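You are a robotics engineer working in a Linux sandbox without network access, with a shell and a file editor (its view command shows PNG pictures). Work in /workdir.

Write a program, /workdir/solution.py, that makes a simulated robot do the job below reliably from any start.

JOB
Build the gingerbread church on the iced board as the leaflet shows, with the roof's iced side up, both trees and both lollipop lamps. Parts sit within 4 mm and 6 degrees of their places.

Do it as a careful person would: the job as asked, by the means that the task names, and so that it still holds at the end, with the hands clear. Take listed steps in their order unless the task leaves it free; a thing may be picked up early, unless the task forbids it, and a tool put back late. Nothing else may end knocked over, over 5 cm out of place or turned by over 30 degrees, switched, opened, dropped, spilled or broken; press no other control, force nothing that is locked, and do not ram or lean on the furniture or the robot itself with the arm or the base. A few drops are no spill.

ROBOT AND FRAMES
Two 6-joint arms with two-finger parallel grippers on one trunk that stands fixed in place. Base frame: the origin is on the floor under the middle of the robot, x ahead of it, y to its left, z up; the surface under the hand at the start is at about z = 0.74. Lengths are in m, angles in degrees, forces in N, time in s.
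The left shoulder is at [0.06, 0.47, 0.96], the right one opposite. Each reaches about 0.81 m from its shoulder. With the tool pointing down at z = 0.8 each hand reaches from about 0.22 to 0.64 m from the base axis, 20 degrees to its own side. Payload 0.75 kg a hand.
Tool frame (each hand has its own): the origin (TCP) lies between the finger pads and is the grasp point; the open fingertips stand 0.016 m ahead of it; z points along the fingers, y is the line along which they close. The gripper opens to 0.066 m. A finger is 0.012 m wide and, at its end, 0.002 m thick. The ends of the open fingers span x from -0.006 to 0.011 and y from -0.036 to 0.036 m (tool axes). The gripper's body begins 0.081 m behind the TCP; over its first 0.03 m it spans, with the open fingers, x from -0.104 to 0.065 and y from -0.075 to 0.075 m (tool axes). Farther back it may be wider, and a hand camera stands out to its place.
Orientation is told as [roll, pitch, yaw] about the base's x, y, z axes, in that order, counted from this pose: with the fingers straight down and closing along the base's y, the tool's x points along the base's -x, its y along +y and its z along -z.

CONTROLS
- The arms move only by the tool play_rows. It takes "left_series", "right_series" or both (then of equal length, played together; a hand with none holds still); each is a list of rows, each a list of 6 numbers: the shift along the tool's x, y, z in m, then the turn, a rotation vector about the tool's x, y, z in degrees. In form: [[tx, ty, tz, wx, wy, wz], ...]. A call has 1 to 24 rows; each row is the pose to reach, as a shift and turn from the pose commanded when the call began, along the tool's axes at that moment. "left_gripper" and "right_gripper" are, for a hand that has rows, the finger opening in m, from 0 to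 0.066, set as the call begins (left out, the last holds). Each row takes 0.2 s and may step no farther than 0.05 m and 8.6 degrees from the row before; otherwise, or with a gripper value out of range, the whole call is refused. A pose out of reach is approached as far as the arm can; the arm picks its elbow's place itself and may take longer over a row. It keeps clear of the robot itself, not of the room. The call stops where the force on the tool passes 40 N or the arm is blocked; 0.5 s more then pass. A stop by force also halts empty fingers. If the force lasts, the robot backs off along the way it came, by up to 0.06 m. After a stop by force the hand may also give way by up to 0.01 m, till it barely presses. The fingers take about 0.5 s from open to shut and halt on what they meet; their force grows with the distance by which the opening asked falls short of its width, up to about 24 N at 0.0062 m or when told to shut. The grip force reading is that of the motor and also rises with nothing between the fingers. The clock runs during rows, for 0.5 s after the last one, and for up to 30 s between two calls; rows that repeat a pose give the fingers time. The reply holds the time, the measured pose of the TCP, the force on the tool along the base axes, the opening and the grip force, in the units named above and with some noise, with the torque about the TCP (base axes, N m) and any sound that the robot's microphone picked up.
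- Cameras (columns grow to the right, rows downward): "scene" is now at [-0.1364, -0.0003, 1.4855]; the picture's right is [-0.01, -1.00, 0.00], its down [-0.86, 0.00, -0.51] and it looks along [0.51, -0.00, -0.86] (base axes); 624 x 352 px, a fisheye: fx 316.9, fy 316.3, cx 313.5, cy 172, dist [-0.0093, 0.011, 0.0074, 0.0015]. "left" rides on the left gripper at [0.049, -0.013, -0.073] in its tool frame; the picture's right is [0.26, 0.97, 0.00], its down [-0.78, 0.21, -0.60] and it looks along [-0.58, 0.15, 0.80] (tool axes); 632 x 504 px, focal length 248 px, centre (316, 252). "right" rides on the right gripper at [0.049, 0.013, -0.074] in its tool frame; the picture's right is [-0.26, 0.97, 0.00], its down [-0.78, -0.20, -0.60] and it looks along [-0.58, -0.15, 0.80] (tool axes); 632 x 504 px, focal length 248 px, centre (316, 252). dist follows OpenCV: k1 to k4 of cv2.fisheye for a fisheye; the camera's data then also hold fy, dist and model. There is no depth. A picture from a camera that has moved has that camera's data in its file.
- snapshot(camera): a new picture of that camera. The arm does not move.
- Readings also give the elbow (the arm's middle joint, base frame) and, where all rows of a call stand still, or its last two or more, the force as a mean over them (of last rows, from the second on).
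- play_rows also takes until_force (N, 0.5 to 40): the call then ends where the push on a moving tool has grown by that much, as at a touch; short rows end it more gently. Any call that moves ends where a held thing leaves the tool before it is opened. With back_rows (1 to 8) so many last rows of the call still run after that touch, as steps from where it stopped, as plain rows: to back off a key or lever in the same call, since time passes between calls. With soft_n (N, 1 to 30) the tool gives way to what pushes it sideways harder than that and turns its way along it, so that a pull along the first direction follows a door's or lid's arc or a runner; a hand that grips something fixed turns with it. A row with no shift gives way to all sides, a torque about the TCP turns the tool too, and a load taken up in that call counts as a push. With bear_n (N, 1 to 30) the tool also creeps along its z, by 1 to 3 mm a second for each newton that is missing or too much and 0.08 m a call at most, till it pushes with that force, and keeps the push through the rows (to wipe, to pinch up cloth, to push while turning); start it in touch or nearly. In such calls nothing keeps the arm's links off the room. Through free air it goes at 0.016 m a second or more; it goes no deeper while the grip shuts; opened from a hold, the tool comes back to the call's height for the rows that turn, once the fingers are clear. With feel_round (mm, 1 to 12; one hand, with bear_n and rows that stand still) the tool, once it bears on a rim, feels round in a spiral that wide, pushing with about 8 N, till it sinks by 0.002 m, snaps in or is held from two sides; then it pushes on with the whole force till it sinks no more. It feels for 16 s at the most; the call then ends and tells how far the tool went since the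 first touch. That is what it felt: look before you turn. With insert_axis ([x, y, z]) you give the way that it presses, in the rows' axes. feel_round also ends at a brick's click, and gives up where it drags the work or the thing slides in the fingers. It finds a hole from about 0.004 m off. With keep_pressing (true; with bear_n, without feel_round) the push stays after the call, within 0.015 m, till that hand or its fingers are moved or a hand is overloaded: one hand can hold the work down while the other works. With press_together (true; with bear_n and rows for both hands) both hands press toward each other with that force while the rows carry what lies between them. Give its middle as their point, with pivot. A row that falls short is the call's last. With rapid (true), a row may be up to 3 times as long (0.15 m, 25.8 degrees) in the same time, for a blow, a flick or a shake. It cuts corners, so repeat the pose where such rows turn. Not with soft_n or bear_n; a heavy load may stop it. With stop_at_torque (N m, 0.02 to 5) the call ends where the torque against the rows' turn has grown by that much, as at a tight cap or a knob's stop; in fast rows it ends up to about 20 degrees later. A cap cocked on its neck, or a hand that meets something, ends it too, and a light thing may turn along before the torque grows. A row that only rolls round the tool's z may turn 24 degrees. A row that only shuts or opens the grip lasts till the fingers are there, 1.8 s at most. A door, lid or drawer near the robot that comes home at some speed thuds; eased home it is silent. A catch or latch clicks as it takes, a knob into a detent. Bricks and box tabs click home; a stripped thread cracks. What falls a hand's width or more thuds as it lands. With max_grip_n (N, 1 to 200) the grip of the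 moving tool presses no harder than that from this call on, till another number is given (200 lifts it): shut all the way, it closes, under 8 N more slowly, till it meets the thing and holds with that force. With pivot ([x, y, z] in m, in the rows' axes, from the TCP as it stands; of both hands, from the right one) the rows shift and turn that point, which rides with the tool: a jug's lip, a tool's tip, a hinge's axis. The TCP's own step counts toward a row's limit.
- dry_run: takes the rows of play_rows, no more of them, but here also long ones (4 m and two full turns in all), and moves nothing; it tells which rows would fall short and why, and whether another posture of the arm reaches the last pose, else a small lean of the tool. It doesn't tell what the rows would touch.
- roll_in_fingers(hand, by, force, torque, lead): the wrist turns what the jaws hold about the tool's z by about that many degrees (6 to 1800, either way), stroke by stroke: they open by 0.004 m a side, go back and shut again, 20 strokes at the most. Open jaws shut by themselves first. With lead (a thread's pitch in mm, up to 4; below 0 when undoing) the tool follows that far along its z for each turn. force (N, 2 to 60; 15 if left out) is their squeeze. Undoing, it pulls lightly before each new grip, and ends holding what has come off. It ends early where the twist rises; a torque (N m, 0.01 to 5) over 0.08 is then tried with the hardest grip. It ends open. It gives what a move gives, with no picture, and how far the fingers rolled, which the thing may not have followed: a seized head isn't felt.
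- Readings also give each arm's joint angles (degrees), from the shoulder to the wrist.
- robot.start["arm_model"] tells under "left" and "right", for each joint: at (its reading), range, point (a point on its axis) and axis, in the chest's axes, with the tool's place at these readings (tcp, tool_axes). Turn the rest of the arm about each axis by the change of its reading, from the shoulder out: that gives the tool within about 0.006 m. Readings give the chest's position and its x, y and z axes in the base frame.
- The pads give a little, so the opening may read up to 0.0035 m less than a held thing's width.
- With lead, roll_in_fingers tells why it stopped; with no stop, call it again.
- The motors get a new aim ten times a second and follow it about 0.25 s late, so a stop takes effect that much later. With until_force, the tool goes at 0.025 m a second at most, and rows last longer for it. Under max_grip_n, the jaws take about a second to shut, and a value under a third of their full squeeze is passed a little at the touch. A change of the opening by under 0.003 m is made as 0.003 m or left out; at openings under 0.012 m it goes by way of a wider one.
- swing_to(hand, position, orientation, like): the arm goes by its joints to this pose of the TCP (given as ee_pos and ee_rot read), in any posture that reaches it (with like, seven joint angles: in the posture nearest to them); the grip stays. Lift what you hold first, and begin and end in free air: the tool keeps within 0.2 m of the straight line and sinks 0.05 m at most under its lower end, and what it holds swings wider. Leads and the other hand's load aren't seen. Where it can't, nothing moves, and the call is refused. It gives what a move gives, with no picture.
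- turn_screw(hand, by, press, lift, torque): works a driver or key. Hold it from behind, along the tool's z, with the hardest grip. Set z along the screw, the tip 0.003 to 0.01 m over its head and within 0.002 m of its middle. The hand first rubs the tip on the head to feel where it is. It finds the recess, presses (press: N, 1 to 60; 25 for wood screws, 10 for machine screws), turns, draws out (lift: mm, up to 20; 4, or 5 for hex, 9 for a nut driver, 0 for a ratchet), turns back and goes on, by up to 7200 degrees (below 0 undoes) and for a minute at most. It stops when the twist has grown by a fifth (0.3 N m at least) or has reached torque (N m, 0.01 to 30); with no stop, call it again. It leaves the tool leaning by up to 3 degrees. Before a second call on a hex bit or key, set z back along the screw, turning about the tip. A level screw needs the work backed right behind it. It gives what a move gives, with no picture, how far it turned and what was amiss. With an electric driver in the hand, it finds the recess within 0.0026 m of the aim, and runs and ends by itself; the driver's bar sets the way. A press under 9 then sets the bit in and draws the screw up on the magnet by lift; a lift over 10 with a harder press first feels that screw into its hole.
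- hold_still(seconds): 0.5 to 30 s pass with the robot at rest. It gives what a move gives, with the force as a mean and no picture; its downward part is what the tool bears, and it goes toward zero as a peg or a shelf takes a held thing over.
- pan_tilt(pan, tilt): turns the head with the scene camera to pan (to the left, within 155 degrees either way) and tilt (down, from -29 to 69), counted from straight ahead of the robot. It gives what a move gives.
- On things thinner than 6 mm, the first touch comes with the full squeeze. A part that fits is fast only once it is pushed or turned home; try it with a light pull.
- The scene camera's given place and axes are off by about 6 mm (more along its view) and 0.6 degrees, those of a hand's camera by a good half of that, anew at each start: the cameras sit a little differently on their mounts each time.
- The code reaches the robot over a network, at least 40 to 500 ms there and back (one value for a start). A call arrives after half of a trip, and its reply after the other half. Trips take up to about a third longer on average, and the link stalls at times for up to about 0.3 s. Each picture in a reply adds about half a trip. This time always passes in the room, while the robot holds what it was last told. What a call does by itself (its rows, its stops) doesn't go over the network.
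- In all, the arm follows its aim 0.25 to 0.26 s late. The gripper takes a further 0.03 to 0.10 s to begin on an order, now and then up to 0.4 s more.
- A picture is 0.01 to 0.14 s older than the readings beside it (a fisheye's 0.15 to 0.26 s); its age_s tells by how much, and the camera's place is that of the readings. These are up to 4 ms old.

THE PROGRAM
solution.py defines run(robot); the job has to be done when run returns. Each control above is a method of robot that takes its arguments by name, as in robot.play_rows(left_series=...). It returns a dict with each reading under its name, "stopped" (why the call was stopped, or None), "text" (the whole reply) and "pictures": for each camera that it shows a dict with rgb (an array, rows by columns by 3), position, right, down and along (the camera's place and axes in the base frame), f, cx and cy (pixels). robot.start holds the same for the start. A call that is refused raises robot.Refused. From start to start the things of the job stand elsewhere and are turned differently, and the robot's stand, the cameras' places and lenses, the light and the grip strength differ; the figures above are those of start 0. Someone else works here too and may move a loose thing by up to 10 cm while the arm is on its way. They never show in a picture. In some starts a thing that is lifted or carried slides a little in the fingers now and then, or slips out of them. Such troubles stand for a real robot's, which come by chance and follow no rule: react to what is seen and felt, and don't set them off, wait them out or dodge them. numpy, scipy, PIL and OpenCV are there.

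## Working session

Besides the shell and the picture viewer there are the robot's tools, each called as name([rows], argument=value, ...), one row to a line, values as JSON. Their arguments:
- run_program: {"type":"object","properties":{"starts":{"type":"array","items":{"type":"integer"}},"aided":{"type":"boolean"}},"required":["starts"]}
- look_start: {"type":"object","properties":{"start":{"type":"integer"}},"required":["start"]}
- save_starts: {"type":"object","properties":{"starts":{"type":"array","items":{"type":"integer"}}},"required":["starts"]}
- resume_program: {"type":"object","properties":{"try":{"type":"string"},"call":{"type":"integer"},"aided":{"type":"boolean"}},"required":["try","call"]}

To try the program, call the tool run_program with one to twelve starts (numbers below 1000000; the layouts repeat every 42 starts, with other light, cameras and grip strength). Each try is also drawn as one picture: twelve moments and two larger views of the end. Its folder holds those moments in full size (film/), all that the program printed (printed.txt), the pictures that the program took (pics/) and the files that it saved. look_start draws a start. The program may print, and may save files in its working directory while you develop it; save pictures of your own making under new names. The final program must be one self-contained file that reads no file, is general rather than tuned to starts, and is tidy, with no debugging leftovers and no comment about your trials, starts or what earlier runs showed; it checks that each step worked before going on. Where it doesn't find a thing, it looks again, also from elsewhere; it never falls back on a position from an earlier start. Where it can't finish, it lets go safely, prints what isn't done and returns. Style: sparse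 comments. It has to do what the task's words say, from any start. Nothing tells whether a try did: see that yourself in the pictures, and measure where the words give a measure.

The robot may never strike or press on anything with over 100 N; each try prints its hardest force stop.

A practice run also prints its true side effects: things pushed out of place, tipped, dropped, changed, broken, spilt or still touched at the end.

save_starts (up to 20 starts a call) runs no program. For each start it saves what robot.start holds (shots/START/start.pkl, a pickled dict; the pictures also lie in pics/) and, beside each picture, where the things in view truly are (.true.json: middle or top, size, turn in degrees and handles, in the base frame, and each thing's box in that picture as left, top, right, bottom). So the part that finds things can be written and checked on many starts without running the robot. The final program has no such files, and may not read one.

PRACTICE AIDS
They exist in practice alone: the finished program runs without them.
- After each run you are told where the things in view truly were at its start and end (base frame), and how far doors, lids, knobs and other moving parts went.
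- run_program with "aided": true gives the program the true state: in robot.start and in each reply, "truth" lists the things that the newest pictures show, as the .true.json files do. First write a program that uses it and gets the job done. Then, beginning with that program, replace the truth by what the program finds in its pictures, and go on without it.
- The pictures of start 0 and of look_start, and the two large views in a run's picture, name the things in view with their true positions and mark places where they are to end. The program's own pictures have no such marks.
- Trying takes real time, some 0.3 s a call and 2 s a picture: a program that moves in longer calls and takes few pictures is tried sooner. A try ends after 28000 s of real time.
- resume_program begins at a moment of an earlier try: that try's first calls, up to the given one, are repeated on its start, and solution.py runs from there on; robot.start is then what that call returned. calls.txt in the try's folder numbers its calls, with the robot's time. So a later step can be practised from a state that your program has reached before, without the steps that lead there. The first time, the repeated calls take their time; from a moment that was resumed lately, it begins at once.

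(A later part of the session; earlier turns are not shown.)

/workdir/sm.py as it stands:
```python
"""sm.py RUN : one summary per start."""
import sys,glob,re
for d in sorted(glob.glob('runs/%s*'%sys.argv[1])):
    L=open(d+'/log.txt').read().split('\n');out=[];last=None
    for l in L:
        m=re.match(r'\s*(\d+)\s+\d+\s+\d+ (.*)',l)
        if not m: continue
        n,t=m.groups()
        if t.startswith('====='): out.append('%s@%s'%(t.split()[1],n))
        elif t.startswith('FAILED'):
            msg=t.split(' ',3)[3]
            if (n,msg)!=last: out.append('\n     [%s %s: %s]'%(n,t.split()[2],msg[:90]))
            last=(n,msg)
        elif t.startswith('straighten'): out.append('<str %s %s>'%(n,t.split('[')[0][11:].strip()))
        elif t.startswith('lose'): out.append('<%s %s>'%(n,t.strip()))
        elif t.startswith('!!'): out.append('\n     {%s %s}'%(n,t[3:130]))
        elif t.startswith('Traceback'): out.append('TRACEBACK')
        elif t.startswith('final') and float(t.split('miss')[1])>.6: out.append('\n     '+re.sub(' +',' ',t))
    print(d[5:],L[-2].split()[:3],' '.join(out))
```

```bash
cd /workdir && ls runs | tail -15 && python3 sm.py 068 | tail -60
```

```text
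066_start201
066_start202
067_start181
068_start213
068_start216
068_start218
068_start221
068_start223
068_start228
068_start231
068_start238
068_start245
068_start246
068_start250
068_start251
068_start213 ['1103', '2967', '2826'] 0@46 1@76 2@106 3@152 4@207 5@244 6@291 7@356 8@419 9@448 10@478 11@551 12@577 13@611 14@648 15@685 16@731 17@777 18@819 <834 lose lollipop> <str 928 lollipop> <str 963 lollipop> 19@967 <980 lose lollipop> <str 1063 lollipop> <str 1093 lollipop>
068_start216 ['952', '2382', '2083'] <50 lose lollipop> 0@72 1@108 2@159 3@209 4@256 5@307 6@361 7@417 8@471 9@499 10@545 11@594 12@622 13@658 14@696 15@731 16@768 17@814 18@858 19@898
068_start218 ['1061', '2682', '2594'] 0@47 1@79 <132 lose gable> 1@139 2@196 3@242 4@293 5@348 6@410 7@464 8@521 9@553 10@587 <str 623 cap> 11@624 <str 685 cap> 12@688 13@730 14@766 15@802 16@837 17@877 18@922 <938 lose lollipop> 19@1004 
     final 1 gable [ -0.1 1.5 0.3 mm -1.0 -0.0 0.1 deg] miss 0.63
068_start221 ['923', '2212', '2046'] 0@46 1@77 2@126 3@191 4@261 5@295 6@327 7@382 8@423 9@455 10@507 11@537 12@567 13@600 14@645 15@681 16@716 17@760 18@805 19@850 <863 lose lollipop> 
     final 9 roof panel [ 2.7 1.3 0.4 mm -0.1 -0.0 0.2 deg] miss 0.77
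068_start223 ['1207', '3244', '2931'] 0@46 1@78 2@125 3@168 4@217 5@267 6@312 7@371 8@430 9@459 10@489 11@520 12@551 13@590 <str 677 candy cane> <str 710 candy cane> <str 742 candy cane> 14@745 15@782 16@819 17@864 18@909 <925 lose lollipop> <str 1019 lollipop> <str 1055 lollipop> <str 1091 lollipop> 19@1093 <str 1164 lollipop> <str 1199 lollipop>
068_start228 ['1107', '3187', '2776'] 0@66 1@97 2@130 3@178 4@226 5@258 6@291 7@351 8@420 9@454 10@489 11@527 12@559 13@598 14@650 15@683 16@784 17@859 18@930 <944 lose lollipop> <str 1026 lollipop> 19@1028 <1041 lose lollipop>
068_start231 ['1087', '2740', '2722'] 
     [61 close_on: the fingers missed the lollipop] 
     [77 close_on: the fingers missed the lollipop] <96 lose lollipop> 0@109 1@137 2@168 3@216 4@261 5@310 6@359 7@419 8@477 9@511 10@541 11@576 12@617 13@655 14@706 15@738 16@773 17@832 18@877 <891 lose lollipop> <str 988 lollipop> <str 1023 lollipop> 19@1026 
     final 7 upper tower wall [ 1.4 3.2 -0.5 mm 0.3 0.1 0.7 deg] miss 0.82
068_start238 ['1020', '2746', '2519'] <59 lose lollipop> 0@83 1@112 2@179 3@229 4@279 5@315 6@365 7@417 8@469 9@501 10@540 11@574 12@604 13@636 14@675 15@723 16@760 17@808 18@851 <865 lose lollipop> 19@921 <str 999 lollipop> <str 1011 lollipop>
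068_start245 ['1141', '3140', '2871'] 0@46 1@77 2@110 3@154 4@200 5@234 6@285 7@348 8@408 9@448 10@488 11@525 12@554 13@591 14@641 15@674 16@707 17@765 18@811 <825 lose lollipop> <str 919 lollipop> <str 952 lollipop> <str 985 lollipop> <str 1020 lollipop> <str 1055 lollipop> <str 1085 lollipop> 19@1088
068_start246 ['1073', '2784', '2615'] 0@47 1@76 2@107 3@155 4@210 5@246 6@280 7@339 8@394 9@429 10@459 11@491 12@539 13@577 14@613 15@652 16@691 17@792 18@851 <str 940 lollipop> <str 977 lollipop> 19@981 <str 1059 candy cane>
068_start250 ['1099', '2910', '2776'] 0@52 1@83 2@131 3@188 4@240 <302 lose lower tower wall> 4@313 5@382 6@435 7@495 8@551 9@581 10@611 11@657 12@686 13@723 14@759 15@798 16@836 17@881 18@922 <935 lose lollipop> 19@1005 <str 1087 lollipop>
068_start251 ['1091', '2814', '2655'] <59 lose lollipop> 0@72 1@103 2@130 3@187 4@231 5@280 6@331 7@441 8@499 9@538 10@577 11@625 <str 685 candy cane> 12@688 13@733 14@790 15@831 16@868 17@914 18@960 <973 lose lollipop> 19@1037
```

```bash
cd /workdir && cat src/j_work.py
```

```text
# ---------------------------------------------------------------- the work

DOUBTFUL = 2


def squeeze(kind, width):
    """In N. A lamp's head and the spire dent, and plates crack when they are pressed edge to edge."""
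    return {'lollipop': 3, 'spire': 5}.get(kind, 8 if width > 25 else 18)


class Builder(Planner):
    """Finds the parts, carries each to its place and checks it there."""

    def __init__(self, robot):
        super().__init__(robot)
        self.goals, self.confirmed, self.missing = leaflet(), None, set()

    def find_from_above(self, body):
        for hand in self.hands:
            self.park(hand)
        for pan, tilt in ((0, 52), (0, 42), (25, 55), (-25, 55)):
            self.robot.pan_tilt(pan=pan, tilt=tilt)
            if self.find_big(self.picture('scene', self.head), body):
                return
        raise Failed('the %s was not found' % body.kind)

    def overview(self, hand, spot, bodies, error, distance=260):
        """A picture from high up, searched for the parts that are missing. Returns it if it fitted."""
        picture = self.watch(hand, spot, bodies, error, (distance - 20, distance + 20), elevations=(45, 88), room=28)
        for part in self.parts if picture else ():
            if not part.known or not part.parent and part.seen > 40 and part.fit < World.FAIR:
                self.hunt(part, picture, hand.camera, self.at_rest)
        return picture

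    def calibrate(self, hand, tray):
        """Looks at a tray and at the board from three sides each. Returns whether the pictures agree."""
        outward = 1 if hand.side == 'left' else -1
        error = np.eye(len(self.world.P))[np.r_[hand.joints.slot, hand.camera.slot]]
        error *= np.repeat([300, 100, 1 / MM], [6, 3, 3])[:, None]
        tours = {tray: [(-50, 100, 30, 290), (-190, 30, 20, 260), (-190, 170, 20, 260)], self.board: [(0, 0, 0, 260)] * 3}
        for body, stops in tours.items():
            bodies = [b for b in self.things if body in (b, b.parent)]
            fitted = [self.overview(hand, apply(body.pose, np.array([x, outward * y, z]) * MM), bodies, error, distance)
                      for x, y, z, distance in stops]
            if fitted.count(None) > 1:
                return False
        return True

    def survey(self):
        for hand in self.hands:
            self.anchor(hand, self.home(hand))
        for body in (*self.trays, self.board):
            self.find_from_above(body)
        self.leaflet_anchor = self.trays[0].pose
        for hand, tray in zip(self.hands, self.trays):
            saved = self.world.save()
            for _ in range(4):
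                if self.calibrate(hand, tray):
                    break
                self.world.load(saved)
                for body in (tray, self.board):
                    self.find_from_above(body)
            else:
                raise Failed("the %s camera's pictures do not agree" % hand.side)
            self.park(hand)
        self.surveyed = True
        for part in self.parts:
            if not part.known:
                part.local = self.trays[part.kind != 'lollipop'].pose @ shift(-210)

    def free_hand_near(self, spot):
        return min(self.hands, key=lambda hand: (bool(hand.held), norm(SHOULDER[hand.side] - spot)))

    def pose_error(self, body, against):
        error = self.error_rows(body, [against], moved(EYE, body.middle), [20, 20, 20])
        return error * (np.r_[norm(np.cross(body.pose[:3, 2], np.eye(3))), 1, 1, 1][:, None] if body.kind in BARRELS else 1)

    def confirm(self, body, views=3, tolerance=1.3):
        """Looks from a few sides; returns whether the body is where it is thought to be."""
        hand, fits, placed = self.free_hand_near(body.middle), [], body.parent is self.board
        self.park(self.other(hand))
        for _ in range(views):
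            error = self.pose_error(body, self.board if placed else hand.camera)
            if self.watch(hand, body.middle, [body] + [self.board] * placed, error, suspects=[body]) and body.seen > 20:
                fits.append(body.fit)
                if body.fit > World.GOOD and self.uncertainty(error) < tolerance:
                    break
        body.strikes, self.confirmed = 0, body
        if placed:
            return not fits or max(fits) > World.FAIR + 0.05
        return len(fits) > 0 and np.mean(fits[-2:]) > World.GOOD - 0.05

    def lose(self, part):
        self.world.attach(part, None, part.pose, spread(0, 0))
        part.known = False
        for goal in self.goals:
            goal.part = None if goal.part is part else goal.part

    def search(self, part):
        """Looks over the table, first where the part was last."""
        last = np.r_[part.middle[:2], TABLE]
        spots = [np.array([x, y, TABLE]) for x in (0.3, 0.45, 0.6) for y in np.arange(-0.5, 0.7, 0.16)]
        for spot in [last] * (3 if last[0] > 0.1 else 0) + sorted(spots, key=lambda spot: norm(spot - last)):
            hand = self.free_hand_near(spot)
            self.park(self.other(hand))
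            picture = self.overview(hand, spot, [self.board], np.zeros((1, len(self.world.P))), 240)
            if picture and not part.known:
                self.hunt(part, picture, hand.camera, self.leaning)
            if part.known and self.confirm(part):
                self.missing.discard(part)
                return
            part.known = False
        self.missing.add(part)
        raise Failed('the %s was not found' % part.kind)

    def draw_board_near(self):
        """Slides the board toward the robot by a lamp socket, so that both arms reach all of it."""
        board, T = self.board, self.board.pose
        front = apply(T, board.shape.corners)[:, 0].min()
        way = min(T[0, 3] - 0.35, front - (self.leaflet_anchor[0, 3] - 0.28)) / MM

        def run_up(b):
            gaps = [b.shape.clearance(BOARD_SLAB.skin, inv(b.pose) @ shift(-d) @ T) for d in np.arange(0, max(way, 0) + 5, 5)]
            return next((5 * k - 5 for k, gap in enumerate(gaps) if gap < min(gaps[0] - 1, 5)), way)

        for part in self.parts:
            if part.known and not part.parent and run_up(part) < way - 25:
                self.put_aside(part, [(board.shape, shift(-way) @ T)])
        way = min(run_up(b) for b in self.things if b.known and not b.parent and b is not board)
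        if way < 25:
            return
        G = np.array([shift(u, FRONT_V, 7) @ spin @ turn('y', tilt) @ DOWN @ shift(-3, 0, -12)
                      for u in LAMP_U for spin in SPINS for tilt in (-30, -15, 0, 15, 30)])
        stage = Stage(self.hands, T[None], norm(G[:, :3, 3]) / (40 * MM) + 8 * G[:, 2, 2], G, [34] * len(G), [34] * len(G), 0,
                      self.obstacles())
        best = stage.settle(np.array([reach_cost(hand, np.array([T @ G, shift(-way) @ T @ G])) for hand in self.hands]))
        if best:
            hand = self.hands[best[0]]
            self.park(self.other(hand))
            self.close_on(hand, board, G[best[1]], 18)
            before = hand.tool.pose
            self.line(hand, shift(-way) @ before, 8)
            after = moved(board.pose, (hand.tool.pose - before)[:3, 3] * [1, 1, 0])
            self.world.attach(board, None, after, level(5, 2, 0.3, 0.5), moved(EYE, hand.tool.pose[:3, 3]))
            self.let_go(hand, 40)
            self.look(hand, [board])
            board.strikes = DOUBTFUL if board.fit < World.GOOD else 0
            self.park(hand)

    def clear_site(self):
        """Moves lamps away that would be hard to get at beside the finished church."""
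        church = [(SHAPES[goal.kind], self.board.pose @ goal.at) for goal in self.goals[:-2]]
        for part in self.parts:
            if part.known and part.kind == 'lollipop':
                stages = [self.picking(part, *grasps(part.kind), 40, obstacles)
                          for obstacles in (self.obstacles([part]), self.obstacles(self.parts, extra=church))]
                now, later = (stage.costs[best] if (best := stage.settle(0)) else np.inf for stage in stages)
                if later > now + 3:
                    self.put_aside(part, church, self.goals[-2])

    def pinch(self, hand, width):
        """Asks for a stick's very width until the fingers catch it; asked for less, they would crush it."""
        for _ in range(14):
            self.grip(hand, width + 0.1, 5, max_grip_n=200)
            if not hand.empty(width):
                return
            self.grip(hand, self.rng.uniform(9, 14), 3)

    def close_on(self, hand, body, G, width):
        before, around = body.pose @ G @ shift(z=-BACK_OFF), self.obstacles([body], [self.other(hand)])
        narrow = max((opened(body.kind, width, room) for room in (ROOM_TO_GRASP, 12, ROOM_TO_LET_GO)),
                     key=lambda w: w / 10 + around.clearance(gripper_skin(w), body.pose @ G, 4))
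        obstacles = self.obstacles(arms=[self.other(hand)])
        free = [w for w in (Hand.WIDE, 45) if obstacles.clearance(hand.skin(hand.solve(before)[0], w)) > 10]
        self.go(hand, before, max(free + [narrow]))
        expected = body.middle
        self.look(hand, [body] * (self.other(hand).held is not body))
        least, self.confirmed = 0.12 if body is self.confirmed else World.FAIR, None
        if body.seen > 25 and body.fit < least or norm(body.middle - expected) > 6 * MM:
            body.strikes = DOUBTFUL
            raise Failed('the %s is not where it was' % body.kind)
        self.grip(hand, narrow)
        for _ in range(3):
            self.line(hand, body.pose @ G @ shift(z=-22))
            self.line(hand, body.pose @ G, 6)
            if apart(hand.tool.pose, body.pose @ G)[0] < 3:
                break
        if width < Hand.THIN:
            self.pinch(hand, width)
        else:
            self.grip(hand, 0, 6, max_grip_n=squeeze(body.kind, width))
        if hand.empty(width) or hand.opening > width + 2:
            self.let_go(hand, narrow)
            self.world.loosen(body, spread(3, 4) if body in self.parts else level(3, 4))
            body.strikes = DOUBTFUL
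            raise Failed('the fingers missed the ' + body.kind)

    def take(self, hand, part, G, width):
        self.close_on(hand, part, G, width)
        slid = expm(logm(inv(part.pose @ G) @ hand.tool.pose) * [0, 1, 0, 1, 0, 1])
        self.world.attach(part, hand.tool, hand.tool.pose @ inv(G @ slid), spread((1, 2, 1), (1, 0.3, 1)), hand.tool.pose)
        hand.held, hand.width = part, width

    def pick_up(self, part, lift):
        """Takes a part, wherever it is to go. Returns the hand, or None if neither can."""
        G, widths, costs = grasps(part.kind)
        stage = self.picking(part, G, widths, costs + 0.5 * self.rng.random(len(costs)), lift, self.obstacles([part]))
        if not (best := stage.settle(0)):
            return None
        hand = self.hands[best[0]]
        self.park(self.other(hand))
        self.take(hand, part, inv(part.pose) @ stage.chosen[best] @ G[best[1]], widths[best[1]])
        return hand

    def put_aside(self, part, keep_clear=(), goal=None):
        """Lays a part on the open table and finds it there. Returns whether it could be picked up."""
        hand = self.holder(part)
        if not hand and self.confirm(part) and (hand := self.pick_up(part, 40)):
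            self.line(hand, shift(z=40) @ hand.tool.pose, 7)
        if hand:
            self.set_down(hand, keep_clear, goal)
            self.search(part)
        return bool(hand)

    def let_go(self, hand, opening):
        self.follow(hand, [hand.q])  # An arm that still presses would spring aside.
        if hand.held:
            self.grip(hand, hand.width + 3.2, 4)  # Between close fingers it cannot start to topple.
        self.grip(hand, opening, 3)
        hand.held = None
        self.line(hand, hand.tool.pose @ shift(z=-BACK_OFF), 7)

    def measure_held(self, hand, against, focus, tolerance, keep_clear=()):
        """Looks at the held part with the other hand until its pose is known well enough."""
        part, watcher = hand.held, self.other(hand)
        self.world.loosen(part, spread((0.5, 3, 0.5), (1.5, 0.1, 1.5)), hand.tool.pose)
        spin = 0 if part.kind in BARRELS else part.shape.radius / MM / 2
        error = self.error_rows(part, against, moved(part.pose, focus - part.pose[:3, 3]), [20, 20, spin])
        bodies, fits = [part] + [b for b in against if b.shape], []
        for _ in range(3):
            if self.watch(watcher, focus, bodies, error, suspects=bodies, extra=keep_clear) and part.seen > 25:
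                fits.append(min(b.fit for b in bodies if b.seen > 25))
                if fits[-1] > World.FAIR and self.uncertainty(error) < tolerance:
                    return
        if fits and fits[-1] < World.FAIR and np.mean(fits) < World.FAIR + 0.07:
            raise Failed('things do not look as expected around the held ' + part.kind)

    def measure_over(self, goal, hand, T):
        """Measures the held part against what it is to stand on, leaving the way to the tool pose T free."""
        self.look(hand, [self.board])
        way = [solid for K in (T, T @ shift(z=-BACK_OFF), shift(z=goal.hover) @ T)
               for solid in gripper(K, Hand.WIDE) + hand.arm(hand.solve(K)[0])]
        self.measure_held(hand, [g.part for g in goal.supports] or [self.board], hand.held.pose[:3, 3] - [0, 0, 10 * MM], 0.9, way)

    def carry(self, part, goal):
        """Brings the part above its place. Returns the hand and the pose, relative to the target, to let go at."""
        for k in range(8):
            if hand := self.holder(part):
                self.park(self.other(hand))
            holds, release, cost = self.plan(part, goal)
            awkward = not holds or part.kind == 'lollipop' and cost > 16 and not k
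            if awkward and part.kind in BARRELS and self.put_aside(part, goal=goal):
                continue
            if not holds:
                raise Failed('no way to carry the ' + part.kind)
            if not hand:
                hand, G, width, _ = holds[0]
                self.park(self.other(hand))
                self.take(hand, part, G, width)
                self.line(hand, shift(z=40) @ hand.tool.pose, 7)
                continue
            planned, other = inv(part.local), self.other(hand)
            if len(holds) > 1:
                _, G, width, at = holds[1]
                self.go(hand, at @ planned)
                self.measure_held(hand, [other.camera], part.middle, 1.5)
            else:
                T = self.board.pose @ goal.target() @ release @ planned
                self.go(hand, shift(z=goal.hover) @ T)
                self.measure_over(goal, hand, T)
            mm, degrees = apart(planned, inv(part.local))
            if mm > 4 or degrees > 7:
                continue
            if len(holds) == 1:
                return hand, release
            self.take(other, part, G, width)
            self.let_go(hand, opened(part.kind, hand.width, ROOM_TO_GRASP))
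        raise Failed('the %s never came to lie well in a hand' % part.kind)

    def glance(self, goal, hand):
        """The other hand looks again, from where it is. Returns whether it clearly saw the held part."""
        self.world.loosen(hand.held, spread((0.1, 1, 0.1), (0.5, 0.03, 0.5)), hand.tool.pose)
        self.look(self.other(hand), [hand.held] + [g.part for g in goal.supports])
        return hand.held.seen > 40 and hand.held.fit > World.FAIR

    def peck(self, goal, hand, place, top, bottom):
        """Lines the part up just above a tight passage and sinks, barely pressing. Returns whether it got through."""
        part = hand.held

        def height():
            return (part.pose - place(0))[2, 3] / MM

        bias = np.zeros(3)
        for k in range(8):
            above, low = (place(top + lift) @ inv(part.local) for lift in (10, 3))
            self.dip(hand, moved(above, bias), moved(low, bias), 4)
            bias += [0.4, 0.4, 0] * (low - hand.tool.pose)[:3, 3]
            if not k:
                self.glance(goal, hand)
            point = part.pose[:3, 3] + [0, 0, top * MM / 3]
            off = logm(moved(place(top + 3), -point) @ inv(moved(part.pose, -point)))
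            if not top or norm(off * [15, 15, 30, 1 / MM, 1 / MM, 0]) < 0.6 + 0.13 * k:
                break
        else:
            return False
        lag = goal.lag * max(1, norm(hand.tool.pose[:2, 3] - SHOULDER[hand.side][:2]) / 0.48) ** 2
        level = (top + 3 + height()) / 2
        for aim in [*np.arange(top - 3.5, 0.5, -1.5), 0, -1.3, -2.5]:
            self.sink(hand, level - aim)
            level = aim
            if height() - aim > lag:
                return False
            if height() < (bottom - 4 if bottom else goal.low_enough):
                break
        return True

    def seat(self, goal, hand, release):
        """Lowers the part into its place, measuring anew wherever it catches, and lets go."""
        part, aim = hand.held, np.zeros(2)

        def place(lift):
            return shift(*aim, lift) @ self.board.pose @ goal.target(lift) @ release

        def height():
            return (part.pose - place(0))[2, 3] / MM

        def rise(to):
            self.line(hand, shift(z=max(to - height(), 0)) @ hand.tool.pose, 4)

        def measure():
            self.world.loosen(self.board, level(0.1, 0.4))
            for support in goal.supports:
                self.world.loosen(support.part, spread(0.4, 0.3))
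            self.measure_over(goal, hand, place(0) @ inv(part.local))
            return True

        def landed(check, within):
            return (height() < within + 1 and check()
                    and (apply(part.pose, part.shape.corners) - apply(place(0), part.shape.corners))[:, 2].max() < within * MM)

        try:
            for attempt in range(10):
                spiral = 0.45 * np.sqrt(max(attempt - 1, 0)) * np.array([np.cos(2.4 * attempt), np.sin(2.4 * attempt)])
                gates, aim = goal.ahead(height()), spiral if attempt else self.board.pose[:2, :2] @ goal.toward_place()
                if attempt or height() < gates[0][0] + 7:
                    rise(gates[0][0] + 10)
                    measure()
                for gate in gates:
                    if not self.peck(goal, hand, place, *gate):
                        break
                within = min(2 + 0.4 * attempt, 3.4)
                if landed(lambda: self.glance(goal, hand), within) or landed(measure, within):
                    break
            else:
                raise Failed('the %s does not go in' % part.kind)
        except Failed:
            rise(goal.hover)
            raise
        if part.kind == 'lollipop':
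            self.stand_up(goal, hand)
        self.leave(goal, hand)

    def stand_up(self, goal, hand):
        """Holds a lamp upright in the middle of its socket; let go any other way, it topples and wedges aslant."""
        part, height = hand.held, 3
        for k in range(6):
            plumb = expm(np.r_[np.cross(part.pose[:3, 2], [0, 0, 1]), 0, 0, 0]) @ part.pose
            plumb[:3, 3] = (self.board.pose @ goal.at)[:3, 3]
            if norm((plumb - part.pose)[:2, 3]) > 7 * MM:
                return
            try:
                self.dip(hand, *(shift(z=height + lift) @ plumb @ inv(part.local) for lift in (4.5, 0)), 1.7)
            except Failed:
                return
            if k < 2:
                self.glance(goal, hand)
            off = logm(inv(shift(z=height) @ plumb) @ part.pose)
            if norm(off * [60, 60, 0, 1 / MM, 1 / MM, 0.6 / MM]) < 0.6 + 0.1 * k:
                break

    def leave(self, goal, hand):
        """Lets go of the part in its place and looks at what it and its supports do."""
        part, world, supports = hand.held, self.world, [g.part for g in goal.supports]
        drift = np.clip((inv(self.board.pose) @ part.pose - goal.target())[:2, 3] / MM, -goal.slack, goal.slack)
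        world.attach(part, self.board, self.board.pose @ shift(*drift) @ goal.target(), spread(goal.play, 0.8))
        goal.part = part
        self.let_go(hand, opened(part.kind, hand.width, ROOM_TO_LET_GO))
        world.loosen(self.board, level(0.1, 0.3))
        for support in supports:
            world.loosen(support, spread((1, 0.3, 0.3), 0.3))
        fits = []
        for looker in (self.other(hand), hand):
            self.look(looker, [part, *supports])
            fits += [part.fit] if part.seen > 25 else []
        if min(fits, default=0) < World.GOOD - 0.05:
            part.strikes = DOUBTFUL

    def buried(self, part):
        """Whether parts of later steps lie on it."""
        placed = [g.part for g in self.goals if g.part]
        later = placed[placed.index(part) + 1:] if part in placed else []
        return max(self.world.overlap(part, shift(z=z) @ part.pose, later) for z in (4, 8, 12)) > 1.5

    def straighten(self, goal):
        """Has a close look at a part that seems to stand off, and if it does, puts it in anew."""
        part = goal.part
        goal.nudges -= 1
        self.world.loosen(part, spread(1.5, 1.5))
        release = goal.releases[0][0]
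        if not self.confirm(part):
            self.lose(part)
        elif goal.crooked() and (hand := self.pick_up(part, release[2, 3] / MM + goal.gates[-1][0] + 10)):
            if part.kind == 'lollipop':
                with contextlib.suppress(Failed):
                    self.measure_over(goal, hand, hand.tool.pose)
                self.stand_up(goal, hand)
                self.leave(goal, hand)
            else:
                self.seat(goal, hand, release)

    def inspect(self):
        """Looks the finished church over once more, the parts that topple easily first."""
        goals = [goal for goal in self.goals if not self.buried(goal.part)]
        for goal in goals:
            self.world.loosen(goal.part, spread(goal.play, 0.5))
        for goal in goals[::-1]:
            if self.uncertainty(self.pose_error(goal.part, self.board)) > 1.2 and not self.confirm(goal.part, 2, 1):
                goal.part.strikes = DOUBTFUL

    def tidy_up(self):
        """Parks the arms and has another look at all that is in doubt."""
        for hand in self.hands:
            if hand.held and hand.empty(hand.width):
                self.lose(hand.held)
                hand.held = None
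        for hand in sorted(self.hands, key=lambda hand: bool(hand.held)):
            self.park(hand)
        for body in sorted(self.things, key=lambda body: -body.middle[2] if body in self.parts else -9):
            doubtful = body.known and body.strikes >= DOUBTFUL and not self.holder(body)
            if doubtful and not self.buried(body) and not self.confirm(body):
                if body in self.parts:
                    self.lose(body)
                elif body is self.board or any(part.parent is body for part in self.parts):
                    saved = self.world.save()
                    self.find_from_above(body)
                    if not self.confirm(body):
                        self.world.load(saved)
        for part in self.parts:
            if not part.known and part not in self.missing:
                self.search(part)
        for goal in self.goals:
            if goal.part and (goal.part.parent is not self.board or goal.miss() > 3 and not self.buried(goal.part)):
                goal.part = None

    def install(self, goal):
        for hand in self.hands:
            if hand.held and hand.held.kind != goal.kind:
                self.put_aside(hand.held)
        spare = [p for p in self.parts if p.kind == goal.kind and p not in [g.part for g in self.goals]]
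        spare.sort(key=lambda p: (not self.holder(p), not p.known, norm(p.middle - self.board.middle)))
        part = spare[0 if self.holder(spare[0]) else goal.setbacks // 2 % len(spare)]
        if not part.known:
            goal.setbacks += 2
            self.search(part)
            goal.setbacks -= 2
        elif not part.parent and not self.confirm(part):
            self.lose(part)
            raise Failed('the %s is not where it was' % part.kind)
        elif self.holder(part) and goal.setbacks == 4 and part.kind != 'roof panel':
            self.put_aside(part)
        self.seat(goal, *self.carry(part, goal))

    def build(self):
        self.survey()
        for _ in range(3):
            with contextlib.suppress(Failed):
                self.tidy_up()
                self.draw_board_near()
                self.clear_site()
        inspected, goal = False, self.goals[0]
        while goal.setbacks < 7:
            try:
                self.tidy_up()
                busy = any(hand.held for hand in self.hands)
                askew = [g for g in self.goals if g.part and g.nudges and g.crooked() and not busy and not self.buried(g.part)]
                empty = [g for g in self.goals if not g.part]
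                if askew or empty:
                    inspected, goal = False, (askew + empty)[0]
                    (self.straighten if askew else self.install)(goal)
                elif inspected:
                    return
                else:
                    self.inspect()
                    inspected = True
            except Failed as problem:
                goal.setbacks += 1
                print('Trying again:', problem)
        raise Failed('the %s could not be put in its place' % goal.kind)

    def set_down(self, hand, keep_clear=(), goal=None):
        """Lays what the hand holds on a spot of the table with room around it, ready to be taken to the goal."""
        part, options = hand.held, []
        obstacles, things = self.obstacles([part], [self.other(hand)], keep_clear), Obstacles([*self.world.placed([part]), *keep_clear])
        skin = np.r_[gripper_skin(opened(part.kind, hand.width, ROOM_TO_GRASP)), placed_skin(part.shape.skin, part.local)]
        for k, (x, y, yaw, tilt, roll) in enumerate(self.rng.uniform((-220, -720, 0, 0, 0), (50, 300, 360, 80, 360), (2000, 5))):
            T = turn('z', yaw) @ (turn('y', tilt) @ DOWN @ turn('z', roll) if k % 2 else hand.tool.pose)
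            T[:3, 3] += apply(self.leaflet_anchor, np.array([x, y, 0]) * MM) - apply(T @ part.local, part.shape.middle)
            T[2, 3] += TABLE + 3 * MM - (apply(T, skin[:, :3])[:, 2] - skin[:, 3]).min()
            cost = reach_cost(hand, np.array([T, shift(z=50) @ T, T @ shift(z=-BACK_OFF)]))
            if np.isfinite(cost):
                height, room = apply(T @ part.local, part.shape.middle)[2] / MM, things.clearance(part.shape.skin, T @ part.local, 70)
                options.append((cost + height / 2 - room / 10, T))
        free = (T for _, T in sorted(options, key=lambda option: option[0]) if obstacles.clearance(skin, T) > 2
                and all(things.clearance(hand.skin(q, loaded=False)) > 10 for q in hand.solve(np.array([T, T @ shift(z=-BACK_OFF)]))[0]))
        spots = list(itertools.islice(free, 24))
        if goal:
            lying = functools.partial(types.SimpleNamespace, kind=part.kind, parent=None)
            spots.sort(key=lambda T: self.plan(lying(pose=resting(part.kind, T @ part.local)), goal)[2] + T[2, 3] / (3 * MM))
        for T in spots:
            if self.travel(hand, hand.solve(shift(z=50) @ T)[0]):
                self.line(hand, T, 5)
                break
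        self.lose(part)
        self.let_go(hand, opened(part.kind, hand.width, ROOM_TO_GRASP))

    def finish(self):
        """Frees and parks the hands, and tells what is not done."""
        for hand in self.hands:
            with contextlib.suppress(Failed):
                if hand.held:
                    self.set_down(hand)
            with contextlib.suppress(Failed):
                self.park(hand)
        for goal in self.goals:
            if not goal.part or goal.miss() > 1:
                print('Not done: %s %s.' % (goal.kind, 'sits askew' if goal.part else 'is not in its place'))


def run(robot):
    builder = Builder(robot)
    try:
        builder.build()
    except Failed as problem:
        print('Giving up:', problem)
    builder.finish()
```

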